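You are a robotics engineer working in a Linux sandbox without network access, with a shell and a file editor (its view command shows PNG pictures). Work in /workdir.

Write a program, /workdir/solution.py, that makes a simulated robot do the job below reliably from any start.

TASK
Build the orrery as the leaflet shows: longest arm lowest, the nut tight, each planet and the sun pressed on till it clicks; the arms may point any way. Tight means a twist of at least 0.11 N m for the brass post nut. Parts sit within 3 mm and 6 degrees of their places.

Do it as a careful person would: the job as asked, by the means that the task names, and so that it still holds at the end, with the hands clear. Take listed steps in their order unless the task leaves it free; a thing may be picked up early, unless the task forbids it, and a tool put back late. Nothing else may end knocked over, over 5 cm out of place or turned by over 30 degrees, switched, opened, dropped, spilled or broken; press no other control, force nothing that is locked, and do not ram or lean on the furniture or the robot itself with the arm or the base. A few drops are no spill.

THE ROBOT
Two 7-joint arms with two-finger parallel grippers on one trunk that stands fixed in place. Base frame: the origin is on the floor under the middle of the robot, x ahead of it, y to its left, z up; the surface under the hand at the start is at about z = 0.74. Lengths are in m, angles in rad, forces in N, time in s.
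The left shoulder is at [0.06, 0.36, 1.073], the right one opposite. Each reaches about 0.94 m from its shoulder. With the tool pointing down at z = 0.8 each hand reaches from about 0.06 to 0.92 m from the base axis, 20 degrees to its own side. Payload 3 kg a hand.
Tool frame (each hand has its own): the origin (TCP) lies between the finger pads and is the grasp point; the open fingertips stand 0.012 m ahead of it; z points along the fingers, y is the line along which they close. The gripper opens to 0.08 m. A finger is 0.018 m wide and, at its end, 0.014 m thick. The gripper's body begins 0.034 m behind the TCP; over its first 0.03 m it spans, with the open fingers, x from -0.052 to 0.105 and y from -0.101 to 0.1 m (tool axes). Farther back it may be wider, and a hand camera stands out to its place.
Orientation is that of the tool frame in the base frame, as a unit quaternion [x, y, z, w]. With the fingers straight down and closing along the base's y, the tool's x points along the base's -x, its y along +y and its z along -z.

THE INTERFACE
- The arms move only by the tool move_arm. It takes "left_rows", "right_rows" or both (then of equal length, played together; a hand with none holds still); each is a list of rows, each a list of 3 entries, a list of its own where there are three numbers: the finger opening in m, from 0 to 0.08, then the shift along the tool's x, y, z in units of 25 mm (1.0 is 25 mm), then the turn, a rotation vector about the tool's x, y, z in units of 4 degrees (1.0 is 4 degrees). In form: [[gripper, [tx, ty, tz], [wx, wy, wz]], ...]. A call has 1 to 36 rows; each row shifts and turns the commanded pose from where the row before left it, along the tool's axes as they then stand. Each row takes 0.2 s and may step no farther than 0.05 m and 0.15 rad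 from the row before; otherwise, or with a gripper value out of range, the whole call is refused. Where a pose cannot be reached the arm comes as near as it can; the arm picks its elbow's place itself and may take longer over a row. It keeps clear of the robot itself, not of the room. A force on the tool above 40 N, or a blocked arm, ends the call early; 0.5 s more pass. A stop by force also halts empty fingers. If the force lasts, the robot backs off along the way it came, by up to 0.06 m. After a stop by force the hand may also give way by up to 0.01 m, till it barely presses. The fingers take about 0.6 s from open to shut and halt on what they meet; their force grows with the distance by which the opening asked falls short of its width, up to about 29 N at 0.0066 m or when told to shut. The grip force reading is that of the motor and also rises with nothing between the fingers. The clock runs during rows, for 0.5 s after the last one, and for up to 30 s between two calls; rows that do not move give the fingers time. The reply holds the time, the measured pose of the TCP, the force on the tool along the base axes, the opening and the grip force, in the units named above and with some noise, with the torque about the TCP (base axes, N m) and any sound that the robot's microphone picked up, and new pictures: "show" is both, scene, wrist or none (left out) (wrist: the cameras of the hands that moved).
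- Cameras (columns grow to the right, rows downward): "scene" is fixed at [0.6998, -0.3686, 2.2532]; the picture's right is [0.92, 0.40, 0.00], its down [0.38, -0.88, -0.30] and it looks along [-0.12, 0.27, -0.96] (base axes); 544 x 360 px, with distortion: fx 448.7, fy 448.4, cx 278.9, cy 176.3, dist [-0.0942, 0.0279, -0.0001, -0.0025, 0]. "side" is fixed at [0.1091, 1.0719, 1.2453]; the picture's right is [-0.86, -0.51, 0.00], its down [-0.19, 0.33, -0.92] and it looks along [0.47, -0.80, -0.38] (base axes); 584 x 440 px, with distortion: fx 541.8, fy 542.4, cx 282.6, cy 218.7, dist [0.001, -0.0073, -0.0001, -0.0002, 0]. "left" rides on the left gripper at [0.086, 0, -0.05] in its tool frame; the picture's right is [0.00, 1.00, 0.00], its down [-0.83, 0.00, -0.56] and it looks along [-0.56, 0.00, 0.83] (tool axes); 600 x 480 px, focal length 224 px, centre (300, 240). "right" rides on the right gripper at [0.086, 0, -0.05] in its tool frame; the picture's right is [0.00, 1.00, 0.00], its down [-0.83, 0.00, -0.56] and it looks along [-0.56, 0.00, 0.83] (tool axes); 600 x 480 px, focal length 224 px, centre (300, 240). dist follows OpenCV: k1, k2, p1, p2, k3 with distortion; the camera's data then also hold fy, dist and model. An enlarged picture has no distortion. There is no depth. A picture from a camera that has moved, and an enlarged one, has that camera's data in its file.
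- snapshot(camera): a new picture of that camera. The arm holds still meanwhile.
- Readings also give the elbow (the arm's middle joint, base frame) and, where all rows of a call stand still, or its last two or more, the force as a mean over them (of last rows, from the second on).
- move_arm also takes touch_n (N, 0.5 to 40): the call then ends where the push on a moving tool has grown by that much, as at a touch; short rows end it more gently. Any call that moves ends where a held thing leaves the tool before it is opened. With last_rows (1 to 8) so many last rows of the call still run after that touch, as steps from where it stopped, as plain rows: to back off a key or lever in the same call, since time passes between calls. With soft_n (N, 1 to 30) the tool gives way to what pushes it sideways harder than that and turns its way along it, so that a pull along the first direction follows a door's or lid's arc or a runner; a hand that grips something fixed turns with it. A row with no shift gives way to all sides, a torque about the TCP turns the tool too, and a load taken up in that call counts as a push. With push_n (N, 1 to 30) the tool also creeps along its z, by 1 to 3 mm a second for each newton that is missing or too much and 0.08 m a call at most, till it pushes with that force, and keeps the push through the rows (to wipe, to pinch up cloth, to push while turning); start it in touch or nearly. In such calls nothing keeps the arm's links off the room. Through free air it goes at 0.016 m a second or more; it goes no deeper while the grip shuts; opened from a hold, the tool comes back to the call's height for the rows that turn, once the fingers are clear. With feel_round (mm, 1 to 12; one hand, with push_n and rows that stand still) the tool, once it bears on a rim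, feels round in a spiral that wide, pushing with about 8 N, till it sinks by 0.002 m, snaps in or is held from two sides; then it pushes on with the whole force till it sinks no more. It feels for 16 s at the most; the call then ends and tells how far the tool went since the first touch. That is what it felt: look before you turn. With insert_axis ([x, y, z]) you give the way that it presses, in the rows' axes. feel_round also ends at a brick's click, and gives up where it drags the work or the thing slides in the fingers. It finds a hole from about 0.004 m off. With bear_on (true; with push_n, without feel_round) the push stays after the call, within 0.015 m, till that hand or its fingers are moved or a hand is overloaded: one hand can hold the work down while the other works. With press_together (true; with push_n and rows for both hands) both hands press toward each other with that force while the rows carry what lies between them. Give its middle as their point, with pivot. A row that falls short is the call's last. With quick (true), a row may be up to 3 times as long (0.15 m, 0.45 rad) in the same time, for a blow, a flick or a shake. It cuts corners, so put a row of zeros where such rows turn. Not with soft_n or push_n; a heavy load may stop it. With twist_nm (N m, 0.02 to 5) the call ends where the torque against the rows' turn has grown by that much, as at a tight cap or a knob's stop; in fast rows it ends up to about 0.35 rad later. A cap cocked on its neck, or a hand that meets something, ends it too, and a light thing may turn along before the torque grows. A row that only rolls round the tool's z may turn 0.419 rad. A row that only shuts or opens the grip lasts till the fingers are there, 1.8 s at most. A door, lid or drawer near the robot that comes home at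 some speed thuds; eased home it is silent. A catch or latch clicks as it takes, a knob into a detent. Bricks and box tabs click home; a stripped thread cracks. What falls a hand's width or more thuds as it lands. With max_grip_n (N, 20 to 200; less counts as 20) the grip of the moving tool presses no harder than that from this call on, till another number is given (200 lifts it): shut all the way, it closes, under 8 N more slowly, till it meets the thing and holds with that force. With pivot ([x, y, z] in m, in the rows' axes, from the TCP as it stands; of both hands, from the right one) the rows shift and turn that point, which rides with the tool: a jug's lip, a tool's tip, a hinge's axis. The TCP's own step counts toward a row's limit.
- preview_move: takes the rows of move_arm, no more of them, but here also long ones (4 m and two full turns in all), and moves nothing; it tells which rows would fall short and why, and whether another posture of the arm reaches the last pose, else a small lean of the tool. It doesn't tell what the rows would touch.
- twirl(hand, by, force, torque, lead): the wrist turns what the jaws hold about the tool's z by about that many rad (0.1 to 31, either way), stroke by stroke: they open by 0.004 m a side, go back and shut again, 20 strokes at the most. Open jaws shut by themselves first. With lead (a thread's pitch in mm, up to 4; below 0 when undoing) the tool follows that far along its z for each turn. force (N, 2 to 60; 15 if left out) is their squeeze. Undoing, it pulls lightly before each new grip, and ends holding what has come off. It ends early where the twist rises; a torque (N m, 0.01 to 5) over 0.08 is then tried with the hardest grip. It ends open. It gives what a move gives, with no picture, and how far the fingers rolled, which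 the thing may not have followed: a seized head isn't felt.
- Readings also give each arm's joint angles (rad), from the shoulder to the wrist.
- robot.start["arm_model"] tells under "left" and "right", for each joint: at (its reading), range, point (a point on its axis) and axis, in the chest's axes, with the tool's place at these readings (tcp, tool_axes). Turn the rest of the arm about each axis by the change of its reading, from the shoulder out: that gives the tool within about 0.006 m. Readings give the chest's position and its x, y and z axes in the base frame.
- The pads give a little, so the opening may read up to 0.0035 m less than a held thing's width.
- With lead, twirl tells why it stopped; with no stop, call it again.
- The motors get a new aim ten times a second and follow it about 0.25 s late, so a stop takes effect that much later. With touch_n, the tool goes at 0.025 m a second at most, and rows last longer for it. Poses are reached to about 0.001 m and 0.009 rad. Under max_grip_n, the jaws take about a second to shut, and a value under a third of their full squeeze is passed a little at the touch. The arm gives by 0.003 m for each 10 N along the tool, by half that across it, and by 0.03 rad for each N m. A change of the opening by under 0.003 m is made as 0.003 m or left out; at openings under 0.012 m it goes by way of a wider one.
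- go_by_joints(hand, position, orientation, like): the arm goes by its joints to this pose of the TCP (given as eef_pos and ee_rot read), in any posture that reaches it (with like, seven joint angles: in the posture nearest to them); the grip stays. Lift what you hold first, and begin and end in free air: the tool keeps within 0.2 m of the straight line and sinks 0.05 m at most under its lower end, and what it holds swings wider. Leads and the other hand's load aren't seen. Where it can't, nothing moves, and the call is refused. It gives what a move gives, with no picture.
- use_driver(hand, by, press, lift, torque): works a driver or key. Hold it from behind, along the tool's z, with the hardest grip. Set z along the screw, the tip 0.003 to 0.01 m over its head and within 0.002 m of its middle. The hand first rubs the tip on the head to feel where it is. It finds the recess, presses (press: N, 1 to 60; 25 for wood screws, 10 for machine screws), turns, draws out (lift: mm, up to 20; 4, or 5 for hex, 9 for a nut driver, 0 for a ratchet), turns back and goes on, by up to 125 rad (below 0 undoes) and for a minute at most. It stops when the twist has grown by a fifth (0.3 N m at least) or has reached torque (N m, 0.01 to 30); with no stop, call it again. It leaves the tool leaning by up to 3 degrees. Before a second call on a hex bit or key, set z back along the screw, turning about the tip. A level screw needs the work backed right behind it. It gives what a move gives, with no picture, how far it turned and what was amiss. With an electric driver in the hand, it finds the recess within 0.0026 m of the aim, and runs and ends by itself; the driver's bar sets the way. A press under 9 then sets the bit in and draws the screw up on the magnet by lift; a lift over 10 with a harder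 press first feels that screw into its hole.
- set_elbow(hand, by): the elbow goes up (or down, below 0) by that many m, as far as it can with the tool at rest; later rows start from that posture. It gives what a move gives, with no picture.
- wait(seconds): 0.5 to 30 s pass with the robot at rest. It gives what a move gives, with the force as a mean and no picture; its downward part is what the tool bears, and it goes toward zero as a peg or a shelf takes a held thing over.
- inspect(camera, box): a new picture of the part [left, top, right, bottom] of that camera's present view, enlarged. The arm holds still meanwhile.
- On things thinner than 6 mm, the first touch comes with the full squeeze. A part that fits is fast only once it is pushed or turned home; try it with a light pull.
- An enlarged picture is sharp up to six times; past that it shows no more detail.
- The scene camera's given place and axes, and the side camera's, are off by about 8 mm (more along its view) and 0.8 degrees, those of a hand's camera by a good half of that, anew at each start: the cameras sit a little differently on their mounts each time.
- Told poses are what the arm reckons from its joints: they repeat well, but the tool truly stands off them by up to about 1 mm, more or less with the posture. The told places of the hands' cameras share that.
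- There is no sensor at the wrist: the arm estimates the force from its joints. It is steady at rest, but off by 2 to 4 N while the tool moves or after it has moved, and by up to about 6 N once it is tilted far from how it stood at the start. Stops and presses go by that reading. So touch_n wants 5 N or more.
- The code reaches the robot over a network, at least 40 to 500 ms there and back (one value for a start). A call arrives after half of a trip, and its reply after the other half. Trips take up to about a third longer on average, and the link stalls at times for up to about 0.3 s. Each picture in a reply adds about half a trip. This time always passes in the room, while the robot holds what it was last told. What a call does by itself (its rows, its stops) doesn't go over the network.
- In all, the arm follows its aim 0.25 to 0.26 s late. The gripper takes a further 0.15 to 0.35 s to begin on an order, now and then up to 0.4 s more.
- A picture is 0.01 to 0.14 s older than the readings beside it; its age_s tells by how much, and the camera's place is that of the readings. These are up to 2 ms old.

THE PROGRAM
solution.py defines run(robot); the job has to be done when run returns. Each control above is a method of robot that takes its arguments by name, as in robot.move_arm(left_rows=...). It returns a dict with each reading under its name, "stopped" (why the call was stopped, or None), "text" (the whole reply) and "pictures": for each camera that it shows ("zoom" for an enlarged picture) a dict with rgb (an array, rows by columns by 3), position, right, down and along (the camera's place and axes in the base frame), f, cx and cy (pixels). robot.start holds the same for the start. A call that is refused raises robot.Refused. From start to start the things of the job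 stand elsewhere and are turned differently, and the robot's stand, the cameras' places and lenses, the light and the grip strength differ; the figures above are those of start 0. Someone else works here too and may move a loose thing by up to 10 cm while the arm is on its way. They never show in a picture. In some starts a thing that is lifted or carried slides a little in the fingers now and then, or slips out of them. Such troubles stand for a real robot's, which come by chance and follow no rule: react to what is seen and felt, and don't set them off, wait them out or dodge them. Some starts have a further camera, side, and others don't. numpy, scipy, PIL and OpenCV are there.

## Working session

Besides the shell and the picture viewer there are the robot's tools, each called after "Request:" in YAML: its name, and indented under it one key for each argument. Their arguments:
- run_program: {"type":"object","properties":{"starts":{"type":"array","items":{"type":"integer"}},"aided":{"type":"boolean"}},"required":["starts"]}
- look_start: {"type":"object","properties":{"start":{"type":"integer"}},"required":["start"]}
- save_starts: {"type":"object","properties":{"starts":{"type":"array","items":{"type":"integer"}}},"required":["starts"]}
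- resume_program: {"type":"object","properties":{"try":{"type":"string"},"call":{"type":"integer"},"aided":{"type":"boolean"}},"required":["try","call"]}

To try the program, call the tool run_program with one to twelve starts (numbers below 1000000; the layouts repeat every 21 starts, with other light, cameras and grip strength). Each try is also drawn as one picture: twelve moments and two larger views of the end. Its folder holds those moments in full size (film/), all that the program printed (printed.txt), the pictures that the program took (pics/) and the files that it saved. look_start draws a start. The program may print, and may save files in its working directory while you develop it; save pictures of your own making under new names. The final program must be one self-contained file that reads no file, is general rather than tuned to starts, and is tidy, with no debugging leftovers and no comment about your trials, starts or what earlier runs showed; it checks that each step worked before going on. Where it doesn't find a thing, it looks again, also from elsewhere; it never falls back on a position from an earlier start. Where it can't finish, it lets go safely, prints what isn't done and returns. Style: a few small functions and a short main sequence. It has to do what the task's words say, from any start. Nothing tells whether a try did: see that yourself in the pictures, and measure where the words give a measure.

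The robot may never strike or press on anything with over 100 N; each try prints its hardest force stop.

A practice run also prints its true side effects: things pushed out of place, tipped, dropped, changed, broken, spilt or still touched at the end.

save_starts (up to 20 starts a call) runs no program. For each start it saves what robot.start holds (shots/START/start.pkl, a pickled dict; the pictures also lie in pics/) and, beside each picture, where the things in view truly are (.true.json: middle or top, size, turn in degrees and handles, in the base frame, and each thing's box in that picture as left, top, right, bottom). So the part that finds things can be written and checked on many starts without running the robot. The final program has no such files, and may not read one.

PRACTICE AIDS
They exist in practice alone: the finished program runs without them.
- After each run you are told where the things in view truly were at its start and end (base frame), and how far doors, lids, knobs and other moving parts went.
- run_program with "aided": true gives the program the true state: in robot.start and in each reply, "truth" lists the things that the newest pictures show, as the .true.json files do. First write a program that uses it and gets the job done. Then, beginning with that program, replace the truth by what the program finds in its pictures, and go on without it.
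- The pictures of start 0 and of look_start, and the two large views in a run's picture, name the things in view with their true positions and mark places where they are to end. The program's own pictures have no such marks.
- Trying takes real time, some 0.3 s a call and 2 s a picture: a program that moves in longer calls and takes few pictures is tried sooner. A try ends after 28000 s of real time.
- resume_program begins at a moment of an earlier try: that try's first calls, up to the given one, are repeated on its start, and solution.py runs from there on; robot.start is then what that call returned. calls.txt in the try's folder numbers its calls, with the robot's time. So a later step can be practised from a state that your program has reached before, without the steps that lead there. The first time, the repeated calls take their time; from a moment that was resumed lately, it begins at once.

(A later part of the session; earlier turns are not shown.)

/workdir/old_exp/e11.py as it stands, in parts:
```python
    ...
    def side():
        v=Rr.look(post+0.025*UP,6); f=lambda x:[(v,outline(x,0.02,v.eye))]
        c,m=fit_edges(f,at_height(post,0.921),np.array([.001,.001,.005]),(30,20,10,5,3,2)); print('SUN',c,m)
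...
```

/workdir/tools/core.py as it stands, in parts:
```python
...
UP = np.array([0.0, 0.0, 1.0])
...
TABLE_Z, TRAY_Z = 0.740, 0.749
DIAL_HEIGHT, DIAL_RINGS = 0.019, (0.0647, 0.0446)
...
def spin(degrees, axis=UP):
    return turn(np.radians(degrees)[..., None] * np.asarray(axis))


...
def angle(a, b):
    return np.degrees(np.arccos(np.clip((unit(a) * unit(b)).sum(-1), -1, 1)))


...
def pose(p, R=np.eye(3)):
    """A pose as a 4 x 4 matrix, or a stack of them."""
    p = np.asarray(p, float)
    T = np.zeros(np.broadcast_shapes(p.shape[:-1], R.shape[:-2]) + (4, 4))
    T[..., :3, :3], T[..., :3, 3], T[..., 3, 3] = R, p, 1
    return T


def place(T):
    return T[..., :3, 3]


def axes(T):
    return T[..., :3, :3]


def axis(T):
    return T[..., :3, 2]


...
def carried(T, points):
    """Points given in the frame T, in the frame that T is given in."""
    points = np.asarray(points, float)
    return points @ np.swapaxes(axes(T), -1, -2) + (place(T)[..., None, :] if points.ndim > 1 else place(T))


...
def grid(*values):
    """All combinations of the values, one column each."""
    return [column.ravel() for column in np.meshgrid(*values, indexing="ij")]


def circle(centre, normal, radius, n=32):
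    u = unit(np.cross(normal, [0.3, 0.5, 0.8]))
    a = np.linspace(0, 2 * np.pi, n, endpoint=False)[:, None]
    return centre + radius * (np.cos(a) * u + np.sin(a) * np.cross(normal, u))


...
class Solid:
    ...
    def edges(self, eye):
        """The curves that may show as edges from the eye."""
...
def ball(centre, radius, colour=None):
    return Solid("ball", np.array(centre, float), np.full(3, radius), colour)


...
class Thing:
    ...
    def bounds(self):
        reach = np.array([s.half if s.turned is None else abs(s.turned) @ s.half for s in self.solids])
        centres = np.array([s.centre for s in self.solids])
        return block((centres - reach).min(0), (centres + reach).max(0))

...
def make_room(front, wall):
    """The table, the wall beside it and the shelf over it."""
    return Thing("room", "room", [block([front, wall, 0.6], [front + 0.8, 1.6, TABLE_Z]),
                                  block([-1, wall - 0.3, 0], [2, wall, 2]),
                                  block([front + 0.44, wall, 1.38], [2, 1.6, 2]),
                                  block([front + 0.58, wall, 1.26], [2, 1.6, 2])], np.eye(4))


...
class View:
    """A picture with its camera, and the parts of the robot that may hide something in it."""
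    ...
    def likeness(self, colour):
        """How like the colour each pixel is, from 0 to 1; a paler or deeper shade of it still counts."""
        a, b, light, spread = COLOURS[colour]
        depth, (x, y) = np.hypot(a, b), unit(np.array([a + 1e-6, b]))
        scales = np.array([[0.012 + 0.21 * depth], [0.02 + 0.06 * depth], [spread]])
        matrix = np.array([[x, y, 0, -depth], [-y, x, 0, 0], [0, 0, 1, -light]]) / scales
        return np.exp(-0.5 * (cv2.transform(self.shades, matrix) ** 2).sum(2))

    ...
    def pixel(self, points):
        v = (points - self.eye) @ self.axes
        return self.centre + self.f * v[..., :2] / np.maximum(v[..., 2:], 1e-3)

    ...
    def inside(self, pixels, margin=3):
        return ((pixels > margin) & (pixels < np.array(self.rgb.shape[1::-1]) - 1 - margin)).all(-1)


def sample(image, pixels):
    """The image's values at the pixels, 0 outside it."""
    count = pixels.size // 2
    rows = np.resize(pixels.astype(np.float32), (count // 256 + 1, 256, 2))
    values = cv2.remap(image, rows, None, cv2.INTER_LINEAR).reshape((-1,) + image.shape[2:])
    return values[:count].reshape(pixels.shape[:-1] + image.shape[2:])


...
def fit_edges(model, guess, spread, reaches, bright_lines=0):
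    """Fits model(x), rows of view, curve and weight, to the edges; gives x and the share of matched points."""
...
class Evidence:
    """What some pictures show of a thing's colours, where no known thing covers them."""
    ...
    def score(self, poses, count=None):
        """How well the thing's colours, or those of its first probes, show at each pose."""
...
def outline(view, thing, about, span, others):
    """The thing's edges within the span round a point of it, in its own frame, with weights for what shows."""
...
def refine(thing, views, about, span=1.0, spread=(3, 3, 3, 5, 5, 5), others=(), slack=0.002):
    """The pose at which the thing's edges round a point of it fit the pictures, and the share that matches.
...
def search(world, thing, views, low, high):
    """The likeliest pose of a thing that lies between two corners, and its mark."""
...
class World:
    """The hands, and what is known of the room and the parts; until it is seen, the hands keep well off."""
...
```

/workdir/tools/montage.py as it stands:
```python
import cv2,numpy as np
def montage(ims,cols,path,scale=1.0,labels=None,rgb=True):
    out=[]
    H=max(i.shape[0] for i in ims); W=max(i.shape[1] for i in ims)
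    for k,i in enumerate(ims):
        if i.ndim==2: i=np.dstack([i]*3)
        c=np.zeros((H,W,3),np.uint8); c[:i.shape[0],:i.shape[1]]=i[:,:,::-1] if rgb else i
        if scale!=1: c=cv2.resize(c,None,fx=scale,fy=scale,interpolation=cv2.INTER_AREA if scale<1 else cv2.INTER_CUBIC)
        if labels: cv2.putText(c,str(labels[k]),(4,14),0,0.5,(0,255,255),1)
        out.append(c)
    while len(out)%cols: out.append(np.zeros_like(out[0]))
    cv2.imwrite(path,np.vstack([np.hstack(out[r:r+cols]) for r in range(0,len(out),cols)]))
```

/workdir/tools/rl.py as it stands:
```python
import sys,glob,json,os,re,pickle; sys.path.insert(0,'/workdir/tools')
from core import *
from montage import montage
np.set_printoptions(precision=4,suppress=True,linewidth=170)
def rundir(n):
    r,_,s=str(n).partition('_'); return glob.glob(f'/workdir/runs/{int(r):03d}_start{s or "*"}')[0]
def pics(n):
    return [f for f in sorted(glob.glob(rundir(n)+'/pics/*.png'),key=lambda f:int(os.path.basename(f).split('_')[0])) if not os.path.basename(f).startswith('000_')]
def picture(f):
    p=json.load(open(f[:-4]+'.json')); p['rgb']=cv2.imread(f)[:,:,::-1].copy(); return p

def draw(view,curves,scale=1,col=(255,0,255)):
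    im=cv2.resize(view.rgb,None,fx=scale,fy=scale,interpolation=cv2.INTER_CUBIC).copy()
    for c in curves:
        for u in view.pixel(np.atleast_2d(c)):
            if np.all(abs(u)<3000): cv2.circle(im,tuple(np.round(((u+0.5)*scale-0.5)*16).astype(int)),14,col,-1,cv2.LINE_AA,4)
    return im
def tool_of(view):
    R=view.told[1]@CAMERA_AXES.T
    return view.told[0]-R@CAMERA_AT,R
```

Request:
run_program:
  starts: [0,1,12,13]
  aided: true

```text
start 0: the program ran to its end; ended at 288 s after 138 calls; force stops 0; side effects: none; picture: runs/038_start0/film.png
truly, at the start (base frame, m): orrery stand middle [0.478, 0.077, 0.811], turned -23.0 degrees; blue neptune arm middle [0.48, 0.342, 0.808], turned 0.0 degrees; teal uranus arm middle [0.468, -0.102, 0.802], turned 0.0 degrees; yellow saturn arm middle [0.71, 0.603, 0.787], turned -2.0 degrees; brown jupiter arm middle [0.575, -0.152, 0.789], turned 180.0 degrees; red mars arm middle [0.357, 0.478, 0.787], turned -40.0 degrees; green earth arm middle [0.324, -0.009, 0.772], turned 99.0 degrees; white venus arm middle [0.522, 0.252, 0.767], turned -135.0 degrees; grey mercury arm middle [0.534, -0.315, 0.771], turned -87.0 degrees; cream planet ring middle [0.623, -0.272, 0.76], turned -90.0 degrees; blue neptune ball middle [0.706, -0.306, 0.748], turned -32.0 degrees; teal uranus ball middle [0.429, 0.276, 0.749], turned -105.0 degrees; yellow saturn ball middle [0.334, -0.271, 0.758], turned 147.0 degrees; brown jupiter ball middle [0.718, 0.487, 0.753], turned -49.0 degrees; red mars ball middle [0.536, -0.401, 0.746], turned -143.0 degrees; green earth ball middle [0.395, 0.402, 0.756], turned 90.0 degrees
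truly, at the end (base frame, m): orrery stand middle [0.478, 0.077, 0.811], turned -23.0 degrees; blue neptune arm middle [0.48, 0.342, 0.808], turned 0.0 degrees; teal uranus arm middle [0.468, -0.102, 0.802], turned 0.0 degrees; yellow saturn arm middle [0.71, 0.603, 0.787], turned -2.0 degrees; brown jupiter arm middle [0.575, -0.152, 0.789], turned 180.0 degrees; red mars arm middle [0.357, 0.478, 0.787], turned -40.0 degrees; green earth arm middle [0.324, -0.009, 0.772], turned 99.0 degrees; white venus arm middle [0.522, 0.252, 0.767], turned -135.0 degrees; grey mercury arm middle [0.534, -0.315, 0.771], turned -87.0 degrees; cream planet ring middle [0.623, -0.272, 0.76], turned -90.0 degrees; blue neptune ball middle [0.706, -0.306, 0.748], turned -32.0 degrees; teal uranus ball middle [0.429, 0.276, 0.749], turned -105.0 degrees; yellow saturn ball middle [0.334, -0.271, 0.758], turned 147.0 degrees; brown jupiter ball middle [0.718, 0.487, 0.753], turned -49.0 degrees; red mars ball middle [0.536, -0.401, 0.746], turned -143.0 degrees; green earth ball middle [0.395, 0.402, 0.756], turned 90.0 degrees
] y-60 p20 F [2, 1, -2] w 0.0697  
#132 pic63 left  
#133 t=278 L go_b  [0.4684, 0.4815, 0.9263] y90 p10 F [-1, 0, -1] w 0.0697  
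#134 pic64 left  
RESULT sun tilt 17 True tilt 17
#135 t=281 R go_b  [0.592, -0.2424, 0.91] y-45 p20 F [0, 0, 0] w 0.0697  
#136 pic65 right  
#137 t=288 R go_b  [0.639, -0.2736, 0.9157] y-180 p10 F [1, 0, -1] w 0.0697  
#138 pic66 right  
RESULT ring 1.4/1 True 1.3/1

start 1: the program ran to its end; ended at 48 s after 29 calls; force stops 0; side effects: none; picture: runs/038_start1/film.png
truly, at the start (base frame, m): orrery stand middle [0.602, 0.115, 0.811], turned 12.0 degrees; blue neptune arm middle [0.58, 0.342, 0.808], turned 0.0 degrees; teal uranus arm middle [0.568, -0.102, 0.802], turned 0.0 degrees; yellow saturn arm middle [0.655, 0.392, 0.796], turned 180.0 degrees; brown jupiter arm middle [0.909, -0.241, 0.78], turned -89.0 degrees; red mars arm middle [0.518, 0.442, 0.787], turned 0.0 degrees; green earth arm middle [0.608, -0.151, 0.781], turned -14.0 degrees; white venus arm middle [0.644, 0.283, 0.767], turned 163.0 degrees; grey mercury arm middle [0.45, -0.194, 0.771], turned -141.0 degrees; cream planet ring middle [0.723, -0.272, 0.76], turned -90.0 degrees; blue neptune ball middle [0.471, -0.346, 0.748], turned -21.0 degrees; teal uranus ball middle [0.574, 0.282, 0.749], turned -3.0 degrees; yellow saturn ball middle [0.537, -0.03, 0.758], turned 61.0 degrees; brown jupiter ball middle [0.525, 0.258, 0.753], turned -17.0 degrees; red mars ball middle [0.776, -0.012, 0.746], turned -163.0 degrees; green earth ball middle [0.49, 0.227, 0.747], turned 124.0 degrees
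truly, at the end (base frame, m): orrery stand middle [0.602, 0.115, 0.811], turned 12.0 degrees; blue neptune arm middle [0.58, 0.342, 0.808], turned 0.0 degrees; teal uranus arm middle [0.568, -0.102, 0.802], turned 0.0 degrees; yellow saturn arm middle [0.655, 0.392, 0.796], turned 180.0 degrees; brown jupiter arm middle [0.909, -0.241, 0.78], turned -89.0 degrees; red mars arm middle [0.518, 0.442, 0.787], turned 0.0 degrees; green earth arm middle [0.608, -0.151, 0.781], turned -14.0 degrees; white venus arm middle [0.644, 0.283, 0.767], turned 163.0 degrees; grey mercury arm middle [0.45, -0.194, 0.771], turned -141.0 degrees; cream planet ring middle [0.723, -0.272, 0.76], turned -90.0 degrees; blue neptune ball middle [0.471, -0.346, 0.748], turned -21.0 degrees; teal uranus ball middle [0.574, 0.282, 0.749], turned -3.0 degrees; yellow saturn ball middle [0.537, -0.03, 0.758], turned 61.0 degrees; brown jupiter ball middle [0.525, 0.258, 0.753], turned -17.0 degrees; red mars ball middle [0.776, -0.012, 0.746], turned -163.0 degrees; green earth ball middle [0.49, 0.227, 0.747], turned 124.0 degrees
 [2, 0, -1] w 0.0799  
#23 pic11 right  
#24 t=42 R go_b  [0.7718, -0.1146, 1.0735] y120 p-20 F [0, -1, -1] w 0.0799  
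#25 pic12 right  
#26 t=44 R go_b  [0.7717, -0.3135, 1.0735] y120 p-20 F [1, 0, 0] w 0.0799  
#27 pic13 right  
#28 t=48 R go_b  [0.4812, -0.3135, 1.0734] y120 p-20 F [0, 0, 0] w 0.0799  
#29 pic14 right  
FAILED Failed('the trays, the leaflet and the stand are not all in view')

start 12: the program ran to its end; ended at 254 s after 132 calls; force stops 0; side effects: none; picture: runs/038_start12/film.png
truly, at the start (base frame, m): orrery stand middle [0.51, 0.137, 0.811], turned 114.0 degrees; blue neptune arm middle [0.48, 0.342, 0.808], turned 0.0 degrees; teal uranus arm middle [0.468, -0.102, 0.802], turned 0.0 degrees; yellow saturn arm middle [0.675, 0.632, 0.749], turned -2.0 degrees; brown jupiter arm middle [0.665, -0.373, 0.78], turned -34.0 degrees; red mars arm middle [0.478, 0.661, 0.778], turned 77.0 degrees; green earth arm middle [0.321, -0.339, 0.777], turned -112.0 degrees; white venus arm middle [0.682, 0.393, 0.773], turned 4.0 degrees; grey mercury arm middle [0.517, -0.37, 0.762], turned 9.0 degrees; cream planet ring middle [0.623, -0.272, 0.76], turned -90.0 degrees; blue neptune ball middle [0.699, -0.285, 0.748], turned -59.0 degrees; teal uranus ball middle [0.47, 0.292, 0.749], turned -148.0 degrees; yellow saturn ball middle [0.707, -0.148, 0.758], turned -10.0 degrees; brown jupiter ball middle [0.403, 0.591, 0.753], turned -30.0 degrees; red mars ball middle [0.464, -0.266, 0.755], turned -21.0 degrees; green earth ball middle [0.36, 0.389, 0.756], turned -92.0 degrees
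truly, at the end (base frame, m): orrery stand middle [0.51, 0.137, 0.811], turned 114.0 degrees; blue neptune arm middle [0.48, 0.342, 0.808], turned 0.0 degrees; teal uranus arm middle [0.468, -0.102, 0.802], turned 0.0 degrees; yellow saturn arm middle [0.675, 0.632, 0.749], turned -2.0 degrees; brown jupiter arm middle [0.665, -0.373, 0.78], turned -34.0 degrees; red mars arm middle [0.478, 0.661, 0.778], turned 77.0 degrees; green earth arm middle [0.321, -0.339, 0.777], turned -112.0 degrees; white venus arm middle [0.682, 0.393, 0.773], turned 4.0 degrees; grey mercury arm middle [0.517, -0.37, 0.762], turned 9.0 degrees; cream planet ring middle [0.623, -0.272, 0.76], turned -90.0 degrees; blue neptune ball middle [0.699, -0.285, 0.748], turned -59.0 degrees; teal uranus ball middle [0.47, 0.292, 0.749], turned -148.0 degrees; yellow saturn ball middle [0.707, -0.148, 0.758], turned -10.0 degrees; brown jupiter ball middle [0.403, 0.591, 0.753], turned -30.0 degrees; red mars ball middle [0.464, -0.266, 0.755], turned -21.0 degrees; green earth ball middle [0.36, 0.389, 0.756], turned -92.0 degrees
7] y-90 p30 F [1, 1, 3] w 0.0697  
#126 pic61 left  
#127 t=246 L go_b  [0.443, 0.4608, 0.9093] y180 p30 F [1, 0, 0] w 0.0697  
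#128 pic62 left  
RESULT sun tilt 11 True tilt 11
#129 t=248 R go_b  [0.5927, -0.2408, 0.9109] y-45 p20 F [0, 0, 0] w 0.0702  
#130 pic63 right  
#131 t=253 R go_b  [0.6231, -0.2887, 0.9168] y90 p10 F [-2, 0, 0] w 0.0702  
#132 pic64 right  
RESULT ring 0.8/1 True 1.2/0

start 13: the program ran to its end; ended at 40 s after 29 calls; force stops 0; side effects: none; picture: runs/038_start13/film.png
truly, at the start (base frame, m): orrery stand middle [0.623, 0.127, 0.811], turned -95.0 degrees; blue neptune arm middle [0.58, 0.342, 0.808], turned 0.0 degrees; teal uranus arm middle [0.565, -0.116, 0.802], turned -4.0 degrees; yellow saturn arm middle [0.77, 0.411, 0.795], turned -178.0 degrees; brown jupiter arm middle [0.676, -0.009, 0.78], turned 161.0 degrees; red mars arm middle [0.416, 0.549, 0.778], turned 92.0 degrees; green earth arm middle [0.484, -0.182, 0.781], turned -145.0 degrees; white venus arm middle [0.696, 0.489, 0.776], turned 82.0 degrees; grey mercury arm middle [0.463, 0.037, 0.762], turned 152.0 degrees; cream planet ring middle [0.708, -0.296, 0.76], turned -94.0 degrees; blue neptune ball middle [0.482, -0.346, 0.748], turned 174.0 degrees; teal uranus ball middle [0.735, 0.313, 0.755], turned -98.0 degrees; yellow saturn ball middle [0.551, -0.248, 0.765], turned 130.0 degrees; brown jupiter ball middle [0.782, 0.531, 0.753], turned -122.0 degrees; red mars ball middle [0.524, -0.349, 0.746], turned -140.0 degrees; green earth ball middle [0.51, 0.307, 0.75], turned 74.0 degrees
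truly, at the end (base frame, m): orrery stand middle [0.623, 0.127, 0.811], turned -95.0 degrees; blue neptune arm middle [0.58, 0.342, 0.808], turned 0.0 degrees; teal uranus arm middle [0.565, -0.116, 0.802], turned -4.0 degrees; yellow saturn arm middle [0.77, 0.411, 0.795], turned -178.0 degrees; brown jupiter arm middle [0.676, -0.009, 0.78], turned 161.0 degrees; red mars arm middle [0.416, 0.549, 0.778], turned 92.0 degrees; green earth arm middle [0.484, -0.182, 0.781], turned -145.0 degrees; white venus arm middle [0.696, 0.489, 0.776], turned 82.0 degrees; grey mercury arm middle [0.463, 0.037, 0.762], turned 152.0 degrees; cream planet ring middle [0.708, -0.296, 0.76], turned -94.0 degrees; blue neptune ball middle [0.482, -0.346, 0.748], turned 174.0 degrees; teal uranus ball middle [0.735, 0.313, 0.755], turned -98.0 degrees; yellow saturn ball middle [0.551, -0.248, 0.765], turned 130.0 degrees; brown jupiter ball middle [0.782, 0.531, 0.753], turned -122.0 degrees; red mars ball middle [0.524, -0.349, 0.746], turned -140.0 degrees; green earth ball middle [0.51, 0.307, 0.75], turned 74.0 degrees
F [0, -2, 0] w 0.0801  
#23 pic11 right  
#24 t=34 R go_b  [0.7762, -0.1167, 1.0736] y120 p-20 F [2, -2, 1] w 0.0801  
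#25 pic12 right  
#26 t=36 R go_b  [0.7762, -0.314, 1.0737] y120 p-20 F [2, -1, 1] w 0.0801  
#27 pic13 right  
#28 t=40 R go_b  [0.4858, -0.315, 1.0734] y120 p-20 F [2, -1, 1] w 0.0801  
#29 pic14 right  
FAILED Failed('the trays, the leaflet and the stand are not all in view')
```

```bash
cd /workdir && grep -h RESULT runs/038_start0/printed.txt | cut -c8- | paste -sd'|'; grep -h RESULT runs/038_start12/printed.txt | cut -c8- | paste -sd'|'; grep -ho 'cpu[0-9]*' runs/038_start0/printed.txt | paste -sd' '
cat > tools/sv.py <<'EOF'
from rl import *
class Stub:
    def __init__(s,start): s.start=start
def load(n,run=38,name='survey.pkl'):
    d=pickle.load(open(rundir(f'{run}_{n}')+'/'+name,'rb')); w=World(Stub(d['start'])); V=[]
    for h in w.hands: h.mount,h.cast=d['mount'][h.side],d['cast'][h.side]
    for e in d['views']:
        h=w.left if e['side']=='left' else w.right
        (h.joints,h.width),(h.other.joints,h.other.width)=e['own'],e['other']; V.append(View(e['picture'],h,e['depth'])); V[-1].tag=e['tag']; V[-1].point=e['point']
    w.corner=d['corner']; w.room=make_room(*w.corner[:2]); w.truth=d['truth']; w.V=V; w.d=d
    w.S=[v for v in V[2:] if v.tag=='stock' and abs(v.point[2]-TABLE_Z)<1e-6]
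    return w
def ortho(w,views=None,z=0.745,res=0.002):
    X,Y=np.meshgrid(w.corner[0]+np.arange(.66,-.06,-res),w.corner[1]+np.arange(1.5,-0.04,-res),indexing='ij'); P=np.dstack([X,Y,X*0+z])
    out=np.zeros(X.shape+(3,),np.uint8); best=np.full(X.shape,9.)
    for v in views or w.S:
        u=v.pixel(P); d=np.where(v.inside(u),norm(P-v.eye,axis=-1),9); m=d<best; out[m]=sample(v.rgb,u)[m]; best=np.minimum(best,d)
    out[int(.66/res),::5]=out[::5,int(1.5/res)]=(255,0,255)
    return out
def overlay(view,things,scale=1):
    return draw(view,[carried(t.pose,c)[wt>0] for t in things for c,wt in outline(view,t,np.zeros(3),1,[])],scale)
def crop(view,thing,px=260,about=None,span=None,things=()):
    p=carried(thing.pose,thing.bounds.centre if about is None else about); u=view.pixel(p); half=max(24,(span/2 if span else 1.2*norm(thing.bounds.half))*view.f/((p-view.eye)@view.axes[:,2])); k=px/2/half
    M=np.array([[k,0,px/2-k*u[0]],[0,k,px/2-k*u[1]]]); im=cv2.warpAffine(view.rgb,M,(px,px),flags=cv2.INTER_CUBIC)
    for t in (thing,*things):
      for c,wt in outline(view,t,np.zeros(3),1,[]):
        for q in view.pixel(carried(t.pose,c))[wt>0]: cv2.circle(im,tuple(np.round((q*k+M[:,2])*16).astype(int)),10,(255,0,255),-1,cv2.LINE_AA,4)
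    return im
def error(w,part):
    """Distance between the truth's middle and that of the found pose, and the tilts."""
    key=part.name.split()[0]+(' arm' if part.kind=='arm' else ' ball' if part.kind=='planet' else '')
    t=[t for n,t in w.truth.items() if n.endswith(key)]
    if not t: return None
    return 1000*norm(carried(part.pose,part.bounds.centre)-t[0]['centre']), angle(axis(part.pose),UP)-t[0]['tilt']
EOF
cd tools && OMP_NUM_THREADS=1 python3 -c "
from sv import *
W=[load(n) for n in (0,1,12,13)]
print([w.corner for w in W],[w.left.cast for w in W],[w.right.cast for w in W])
montage([ortho(w) for w in W],2,'/workdir/view/a.png',1.0)
"
```

```text
neptune arm 0.5/0 True 0.6/0|neptune 1.7/5 True 1.4/7|uranus arm 0.6/0 True 1.6/1|uranus 0.5/-3 True 0.6/5|saturn arm 1.0/0 True 1.0/0|saturn 6.5/51 False 6.5/51|jupiter arm 1.3/1 True 0.9/0|jupiter 1.2/-12 True 1.1/4|mars arm 2.2/2 True 0.6/0|mars 1.1/-0 True 1.0/0|earth arm 1.7/0 True 1.0/1|earth 0.8/2 False 0.8/2|venus arm 0.9/0 True 0.5/0|venus tilt 63 True tilt 65|mercury arm 1.7/1 True 1.3/1|mercury tilt 71 True tilt 72|nut tilt 91 True tilt 90|sun tilt 17 True tilt 17|ring 1.4/1 True 1.3/1
neptune arm 0.6/0 True 0.5/0|neptune 0.4/-1 True 2.1/2|uranus arm 1.0/0 True 1.0/0|uranus 1.2/-1 True 0.3/-1|saturn arm 1.9/-1 True 1.0/0|saturn 2.4/30 True 2.3/15|jupiter arm 1.6/1 True 0.8/1|jupiter 1.8/-0 True 1.0/-7|mars arm none False none|mars 1.9/-2 True 1.2/-0|earth arm 1.6/-0 True 4.9/0|earth 2.0/-6 False 2.0/-6|venus arm 1.4/-1 True 1.0/-0|venus tilt 62 False tilt 62|mercury arm 1.1/2 True 1.6/0|mercury tilt 71 True tilt 71|nut tilt 90 True tilt 90|sun tilt 11 True tilt 11|ring 0.8/1 True 1.2/0
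cpu3 cpu51
[array([ 0.296, -0.534,  0.74 ]), array([ 0.39 , -0.538,  0.74 ]), array([ 0.294, -0.532,  0.74 ]), array([ 0.394, -0.54 ,  0.74 ])] [array([-0.0645,  0.0383], dtype=float32), array([-0.0469, -0.002 ], dtype=float32), array([-0.0386, -0.014 ], dtype=float32), array([-0.034 ,  0.0138], dtype=float32)] [array([-0.0447,  0.0119], dtype=float32), array([-0.0575,  0.0311], dtype=float32), array([-0.1004,  0.0253], dtype=float32), array([-0.0454, -0.0109], dtype=float32)]
```

View /workdir/view/a.png

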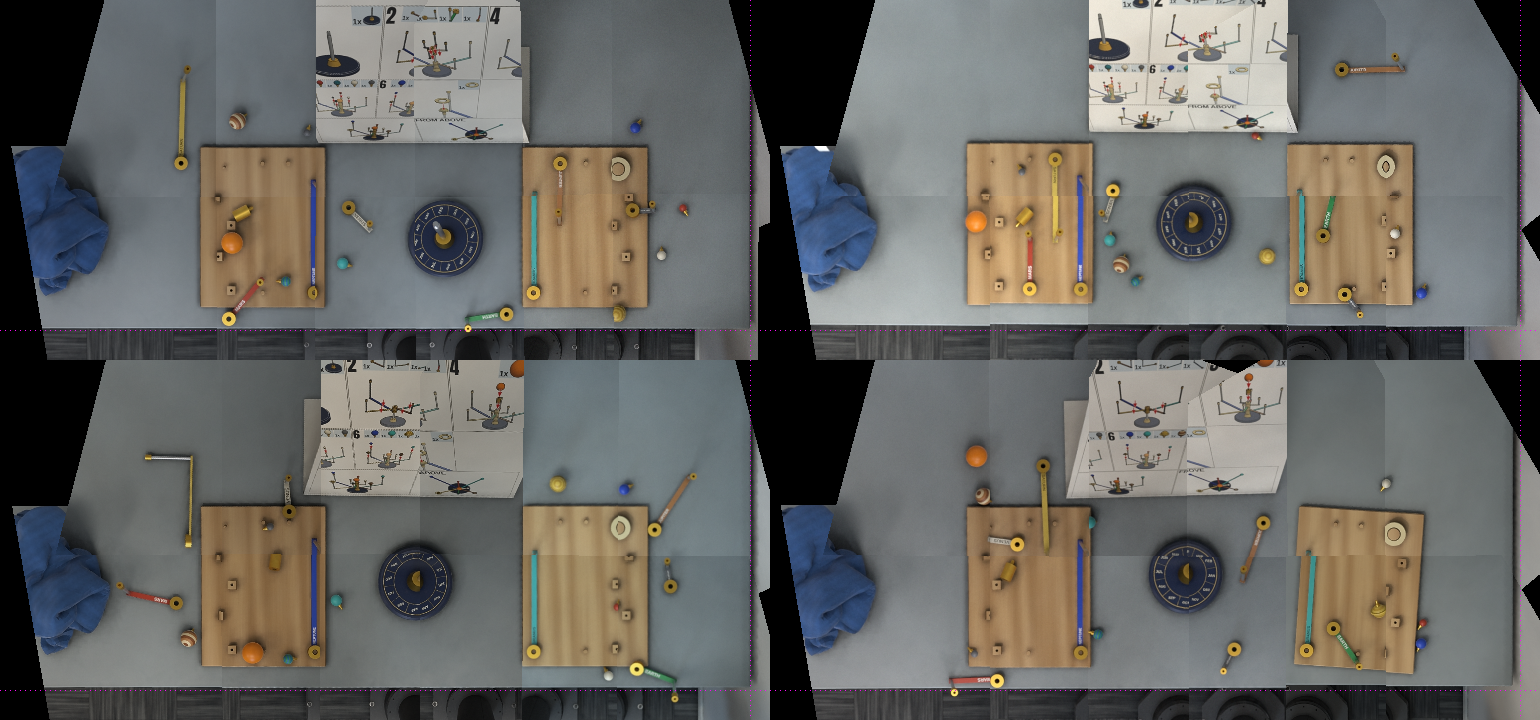

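```bash
cd /workdir/tools && cat > t3.py <<'EOF'
from sv import *
for n in (0,1,12,13):
    w=load(n); V=w.S
    ranges = [([0.1, 0.8], [0.35, 1.2]), ([0.1, 0.15], [0.35, 0.55]), ([0.25, 0.45], [0.55, 0.9]),
              ([0.05, 1.2], [0.4, 1.55]), ([0.07, 0.35], [0.4, 0.95])]
    out=[]
    for thing,(low,high) in zip(w.props+[w.stand],ranges):
        e=Evidence(thing,V)
        x, y, turned = grid(*[np.arange(a, b, 0.01) for a, b in zip(w.corner[:2]+low, w.corner[:2]+high)], np.arange(-12, 13, 3))
        poses = pose(np.column_stack([x, y, TABLE_Z + 0 * x]), spin(turned)); s=e.score(poses); out.append(f'{thing.name} {s.max():.2f} {np.round(place(poses[s.argmax()])[:2],2)}')
    print(n,out)
    for name,pts in (('table',[[.1,.6,0],[.3,.85,0]]),('paper',[[.45,.7,.1],[.42,.6,.05]])):
        for p in pts:
            p=w.corner+p; print('  ',name,[ (v.hand.side[0],np.round(cv2.blur(v.shades,(15,15))[tuple(np.round(v.pixel(p)[::-1]).astype(int))],2).tolist()) for v in V if v.inside(v.pixel(p),10)][:4])
EOF
OMP_NUM_THREADS=1 python3 t3.py | sed 's/000000[0-9]*//g; s/99999[0-9]*/9/g'
```

```text
0 ['left tray 0.59 [0.51 0.44]', 'right tray 0.67 [ 0.51 -0.2 ]', 'leaflet 0.38 [0.68 0.12]', 'cloth 0.22 [0.5  0.85]', 'stand 0.15 [0.49 0.08]']
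   table [('l', [-0.009, 0.029, -0.029]), ('l', [0.05, 0.009, 0.239]), ('l', [-0.009, 0.029, -0.029]), ('r', [0.0, 0.019, -0.029])]
   table [('l', [0.18, -0.209, -0.159]), ('l', [0.17, -0.209, -0.159]), ('l', [0.109, -0.129, -0.319]), ('l', [0.119, -0.14, -0.34])]
   paper [('l', [0.109, -0.109, 0.289]), ('l', [0.079, -0.07, 0.409])]
   paper [('l', [0.05, -0.05, 0.319]), ('l', [0.05, -0.029, 0.23])]
1 ['left tray 0.60 [0.6  0.44]', 'right tray 0.62 [ 0.6 -0.2]', 'leaflet 0.35 [0.79 0.11]', 'cloth 0.24 [0.6  0.84]', 'stand 0.12 [0.61 0.11]']
   table [('l', [-0.009, 0.009, 0.15]), ('l', [-0.0, 0.009, 0.209]), ('l', [-0.009, 0.009, 0.15]), ('r', [-0.0, 0.009, 0.129])]
   table [('l', [0.039, -0.039, -0.239]), ('l', [0.07, -0.09, -0.17]), ('l', [0.039, -0.05, -0.3]), ('l', [0.029, -0.029, -0.289])]
   paper [('l', [0.07, -0.079, -0.1]), ('l', [0.079, -0.079, -0.079])]
   paper [('l', [0.059, -0.05, 0.469]), ('l', [0.059, -0.05, 0.419]), ('r', [0.059, -0.05, 0.569])]
12 ['left tray 0.59 [0.5  0.44]', 'right tray 0.72 [ 0.5 -0.2]', 'leaflet 0.37 [0.68 0.15]', 'cloth 0.23 [0.49 0.85]', 'stand 0.18 [0.5  0.14]']
   table [('l', [-0.009, 0.009, 0.15]), ('l', [-0.009, 0.009, 0.15]), ('l', [-0.009, 0.009, 0.15]), ('r', [-0.0, 0.009, 0.129])]
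   table [('l', [0.209, -0.259, -0.15]), ('l', [0.209, -0.259, -0.15]), ('l', [0.15, -0.189, -0.289]), ('l', [0.15, -0.18, -0.319])]
   paper [('l', [0.07, -0.059, 0.34]), ('l', [0.079, -0.059, 0.439])]
   paper [('l', [0.039, 0.029, 0.3]), ('l', [0.05, -0.019, 0.409])]
13 ['left tray 0.62 [0.6  0.44]', 'right tray 0.57 [ 0.59 -0.22]', 'leaflet 0.37 [0.78 0.16]', 'cloth 0.22 [0.59 0.84]', 'stand 0.12 [0.62 0.13]']
   table [('l', [-0.009, 0.009, 0.119]), ('l', [-0.009, 0.009, 0.09]), ('r', [-0.0, 0.009, 0.109])]
   table [('l', [0.059, -0.07, -0.239]), ('l', [0.059, -0.07, -0.209]), ('l', [0.0, -0.009, -0.1]), ('l', [0.009, -0.009, -0.189])]
   paper [('l', [0.07, -0.07, 0.419]), ('l', [0.07, -0.07, 0.479])]
   paper [('l', [0.17, -0.039, -0.009]), ('l', [0.189, 0.0, -0.189]), ('r', [0.15, 0.059, -0.23])]
```

```bash
cd /workdir/tools && cat > t3.py <<'EOF'
from sv import *
ims=[]
for n in (0,1,12,13):
    w=load(n); V=w.S
    t=[t for k,t in w.truth.items() if 'stand' in k][0]; c=np.array([*t['centre'][:2],TABLE_Z+DIAL_HEIGHT])
    vs=[v for v in V if v.inside(v.pixel(c),40)]
    for v in vs[:3]:
        print(n,v.hand.side,[np.round(np.median(sample(v.shades,v.pixel(circle(c,UP,r))),0).astype(float),2).tolist() for r in (.07,.067,.055,.035,.083)])
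        u=v.pixel(c).astype(int); f=lambda im: cv2.getRectSubPix(im,(220,220),tuple(map(float,u)))
        ims+= [f(v.rgb), f((255*v.likeness('navy')).astype(np.uint8))]
montage(ims,8,'/workdir/view/a.png',0.8)
EOF
OMP_NUM_THREADS=1 python3 t3.py
```

```text
0 left [[-0.05, 0.25, -0.67], [0.02, 0.12, -0.69], [-0.02, 0.17, -0.6], [-0.11, 0.35, -0.86], [-0.0, 0.0, -0.07]]
0 left [[0.01, 0.1, -0.25], [0.05, 0.0, -0.0], [0.06, 0.01, 0.21], [0.06, 0.0, 0.28], [-0.0, 0.01, -0.02]]
0 left [[-0.06, 0.27, -0.72], [0.01, 0.15, -0.77], [-0.1, 0.31, -0.79], [-0.14, 0.37, -0.87], [-0.01, 0.01, -0.04]]
1 left [[-0.05, 0.24, -0.71], [-0.01, 0.17, -0.71], [-0.03, 0.21, -0.68], [-0.13, 0.38, -0.9], [-0.0, 0.0, -0.12]]
1 left [[-0.0, 0.02, -0.24], [0.04, 0.03, -0.25], [0.02, 0.08, -0.38], [-0.02, 0.21, -0.6], [-0.01, 0.01, -0.15]]
1 left [[0.01, 0.03, -0.37], [0.05, 0.01, -0.15], [0.04, 0.02, -0.02], [0.0, 0.13, -0.46], [-0.0, 0.02, -0.03]]
12 left [[-0.06, 0.27, -0.77], [-0.03, 0.23, -0.8], [-0.05, 0.24, -0.74], [-0.14, 0.4, -0.92], [-0.0, 0.0, -0.15]]
12 left [[-0.01, 0.17, -0.49], [0.03, 0.07, -0.47], [0.03, 0.05, -0.2], [-0.01, 0.18, -0.55], [-0.0, 0.0, -0.08]]
12 left [[0.0, 0.12, -0.32], [0.0, 0.01, -0.12], [0.01, 0.02, 0.0], [0.04, 0.09, -0.31], [0.0, 0.0, -0.06]]
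13 left [[-0.06, 0.27, -0.81], [0.12, -0.14, -0.32], [-0.04, 0.2, -0.74], [-0.12, 0.38, -0.92], [-0.0, 0.0, -0.19]]
13 left [[-0.0, 0.18, -0.58], [0.07, -0.02, -0.39], [0.02, 0.08, -0.36], [-0.03, 0.2, -0.6], [0.0, -0.0, -0.09]]
13 left [[-0.01, 0.16, -0.53], [0.06, 0.0, -0.25], [0.04, 0.06, -0.25], [-0.01, 0.17, -0.59], [-0.0, 0.0, -0.1]]
```

View /workdir/view/a.png

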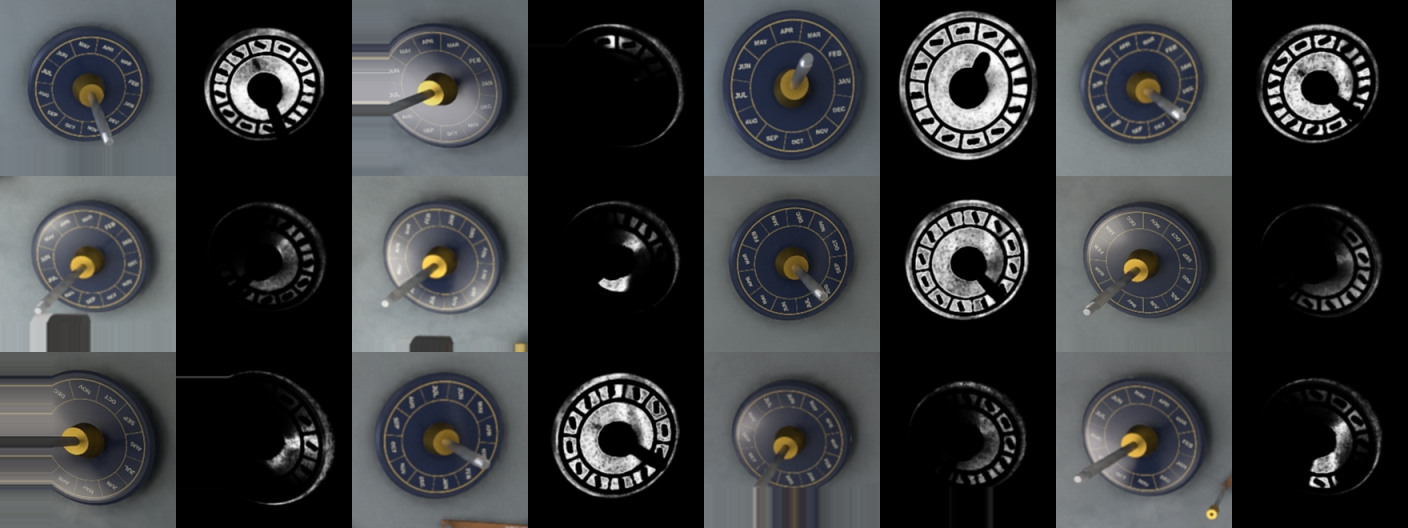

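```bash
cd /workdir/tools && cat > det2.py <<'EOF'
from sv import *
import time
def setup(n,run=38):
    w=load(n,run); w.unseen=[]
    for p,T in zip(w.props,w.d['props']): p.pose=T
    for k,T in w.d['close'].items(): w.parts[k].pose=T
    return w
if __name__=='__main__':
  ims=[]
  for n in (0,12):
    w=setup(n); out=[]
    for name,p in w.parts.items():
        V=[v for v in w.V if v.tag==name]
        if not V or p.kind=='arm': continue
        p.pose=w.d['found'][name]; a=carried(p.pose,p.solids[0].centre); t=time.time()
        p.pose,mark=search(w,p,V,a-.022,a+.022); e=error(w,p); m=refine(p,V,p.solids[0].centre,slack=.001)[1]
        out.append(f"{name} {mark:.2f}({m:.2f})"+(f" {e[0]:.1f}/{e[1]:.0f}" if e else '')+f' {time.time()-t:.0f}s')
        if mark<.7: ims+=[crop(v,p,px=220) for v in V]
    print(n,' | '.join(out))
  montage(ims,6,'/workdir/view/a.png',1)
EOF
OMP_NUM_THREADS=1 python3 det2.py
```

```text
0 neptune 0.67(0.67) 1.4/7 1s | uranus 0.71(0.77) 0.6/5 1s | saturn 0.48(0.35) 8.4/71 1s | jupiter 0.60(0.70) 1.1/4 1s | mars 0.65(0.64) 1.0/0 1s | earth 0.47(0.62) 0.8/0 1s | venus 0.75(0.75) 1s | mercury 0.56(0.56) 1s | nut 0.79(0.72) 1s | sun 0.82(0.95) 0s | ring 0.61(0.60) 1.3/1 0s
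12 neptune 0.63(0.45) 2.1/2 1s | uranus 0.71(0.83) 0.3/-1 1s | saturn 0.51(0.45) 2.3/15 1s | jupiter 0.53(0.69) 1.0/-7 1s | mars 0.60(0.60) 1.2/-0 1s | earth 0.23(0.40) 21.0/0 1s | venus 0.49(0.54) 1s | mercury 0.53(0.49) 1s | nut 0.78(0.71) 1s | sun 0.76(0.89) 0s | ring 0.76(0.82) 1.2/0 0s
```

View /workdir/view/a.png

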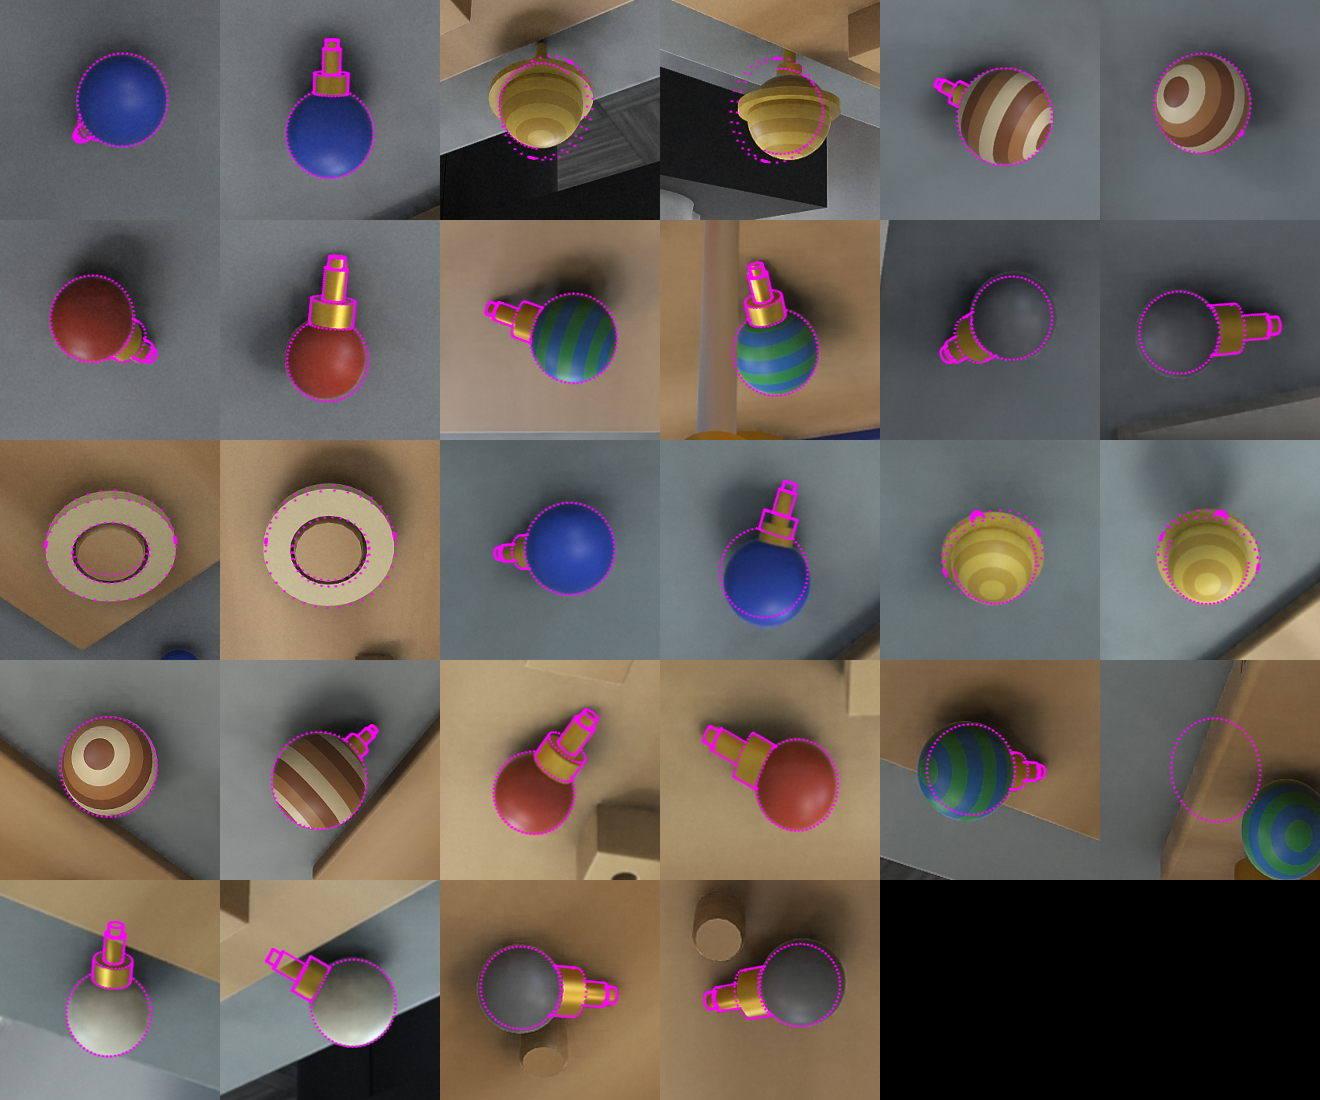

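```bash
cd /workdir/tools && cat > t3.py <<'EOF'
from det2 import *
ims=[]
for n in (0,12):
    w=setup(n)
    for name in ('earth','jupiter','saturn','venus','mercury','neptune','uranus','mars'):
        p=w.parts[name]; V=[v for v in w.V if v.tag==name]; r=p.solids[0].half[0]
        x,m=fit_edges(lambda x:[(v,ball(x[:3],x[3]).edges(v.eye)[0],1) for v in V],[*place(p.pose),r],np.array([.002]*3+[.001]),(14,8,4,3))
        s=[]
        for v in V:
            pts=x[:3]+np.random.default_rng(0).normal(size=(400,3))*r*.35; S=sample(v.shades,v.pixel(pts)).astype(np.float32)
            _,l,c=cv2.kmeans(S*np.float32([1,1,.4]),2,None,(3,20,.01),3,cv2.KMEANS_PP_CENTERS); c=c/[1,1,.4]; s+=np.round(c[np.argsort(c[:,1])],2).tolist()
        print(n,name,f'r {1000*x[3]:.2f} m {m:.2f}',s)
p=w.parts['mars arm']; t=[t for k,t in w.truth.items() if 'mars arm' in k][0]; c=np.array(t['centre']); p.pose=None
p.pose,mark=search(w,p,w.S,c-.1,c+.1); print(mark,error(w,p),[round(float(Evidence(p,[v]).score(p.pose[None])[0]),2) for v in w.S])
montage([crop(v,p) for v in w.S if v.inside(v.pixel(c))],6,'/workdir/view/a.png')
EOF
OMP_NUM_THREADS=1 python3 t3.py
```

```text
0 earth r 9.36 m 0.70 [[-0.62, -0.47, -0.67], [-0.49, 0.3, -0.54], [-0.57, -0.43, -0.42], [-0.48, 0.32, -0.32]]
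0 jupiter r 15.23 m 0.51 [[0.4, -0.32, -0.28], [0.15, -0.23, 0.23], [0.43, -0.4, -0.28], [0.15, -0.21, 0.28]]
0 saturn r 14.25 m 0.26 [[0.26, -0.81, -0.08], [0.09, -0.15, 0.13], [0.28, -0.85, -0.52], [0.14, -0.23, -0.46]]
0 venus r 9.04 m 0.89 [[0.28, -0.85, -0.27], [0.08, -0.1, 0.11], [0.07, -0.1, 0.41], [0.06, -0.09, 0.09]]
0 mercury r 6.95 m 0.65 [[0.02, 0.02, -0.5], [0.03, 0.02, -0.16], [0.04, 0.01, -0.44], [0.04, 0.02, -0.16]]
0 neptune r 10.23 m 0.91 [[-0.14, 0.6, -0.14], [-0.28, 0.79, -0.38], [-0.06, 0.36, -0.16], [-0.28, 0.78, -0.55]]
0 uranus r 11.05 m 0.73 [[0.03, -0.19, -0.42], [-0.72, -0.02, -0.41], [-0.74, -0.03, -0.18], [-0.56, -0.02, 0.02]]
0 mars r 7.22 m 0.69 [[0.9, -0.2, -0.74], [0.4, -0.07, -0.33], [0.24, -0.55, -0.38], [0.87, -0.19, -0.45]]
12 earth r 9.44 m 0.87 [[-0.63, -0.46, -0.57], [-0.5, 0.33, -0.51], [-0.61, -0.43, -0.52], [-0.47, 0.35, -0.44]]
12 jupiter r 15.66 m 0.74 [[0.43, -0.35, -0.27], [0.14, -0.2, 0.32], [0.43, -0.38, -0.64], [0.18, -0.24, -0.03]]
12 saturn r 14.73 m 0.47 [[0.23, -0.82, 0.05], [0.2, -0.63, 0.26], [0.23, -0.76, -0.2], [0.16, -0.46, 0.14]]
12 venus r 9.15 m 0.73 [[0.26, -0.82, -0.19], [0.1, -0.13, 0.12], [0.11, -0.15, 1.25], [0.08, -0.11, 1.63]]
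12 mercury r 6.96 m 0.72 [[0.1, -0.05, -0.57], [0.04, 0.02, -0.2], [0.05, -0.0, -0.44], [0.05, 0.0, -0.14]]
12 neptune r 10.16 m 0.63 [[-0.14, 0.59, -0.13], [-0.29, 0.78, -0.35], [0.01, 0.04, -0.27], [-0.27, 0.76, -0.56]]
12 uranus r 11.03 m 0.87 [[-0.03, -0.08, -0.48], [-0.73, -0.02, -0.32], [-0.02, -0.08, -0.39], [-0.7, -0.03, -0.07]]
12 mars r 7.27 m 0.84 [[0.43, -0.92, -0.5], [0.89, -0.24, -0.68], [0.94, -0.26, -0.63], [0.7, -0.16, -0.26]]
0.607411432739113 (np.float64(3.4082054500127312), np.float64(3.003237510580258)) [0.27, 0.08, 0.0, 0.16, 0.0, 0.0, 0.0, 0.0, 0.0, 0.0, 0.0, 0.0]
```

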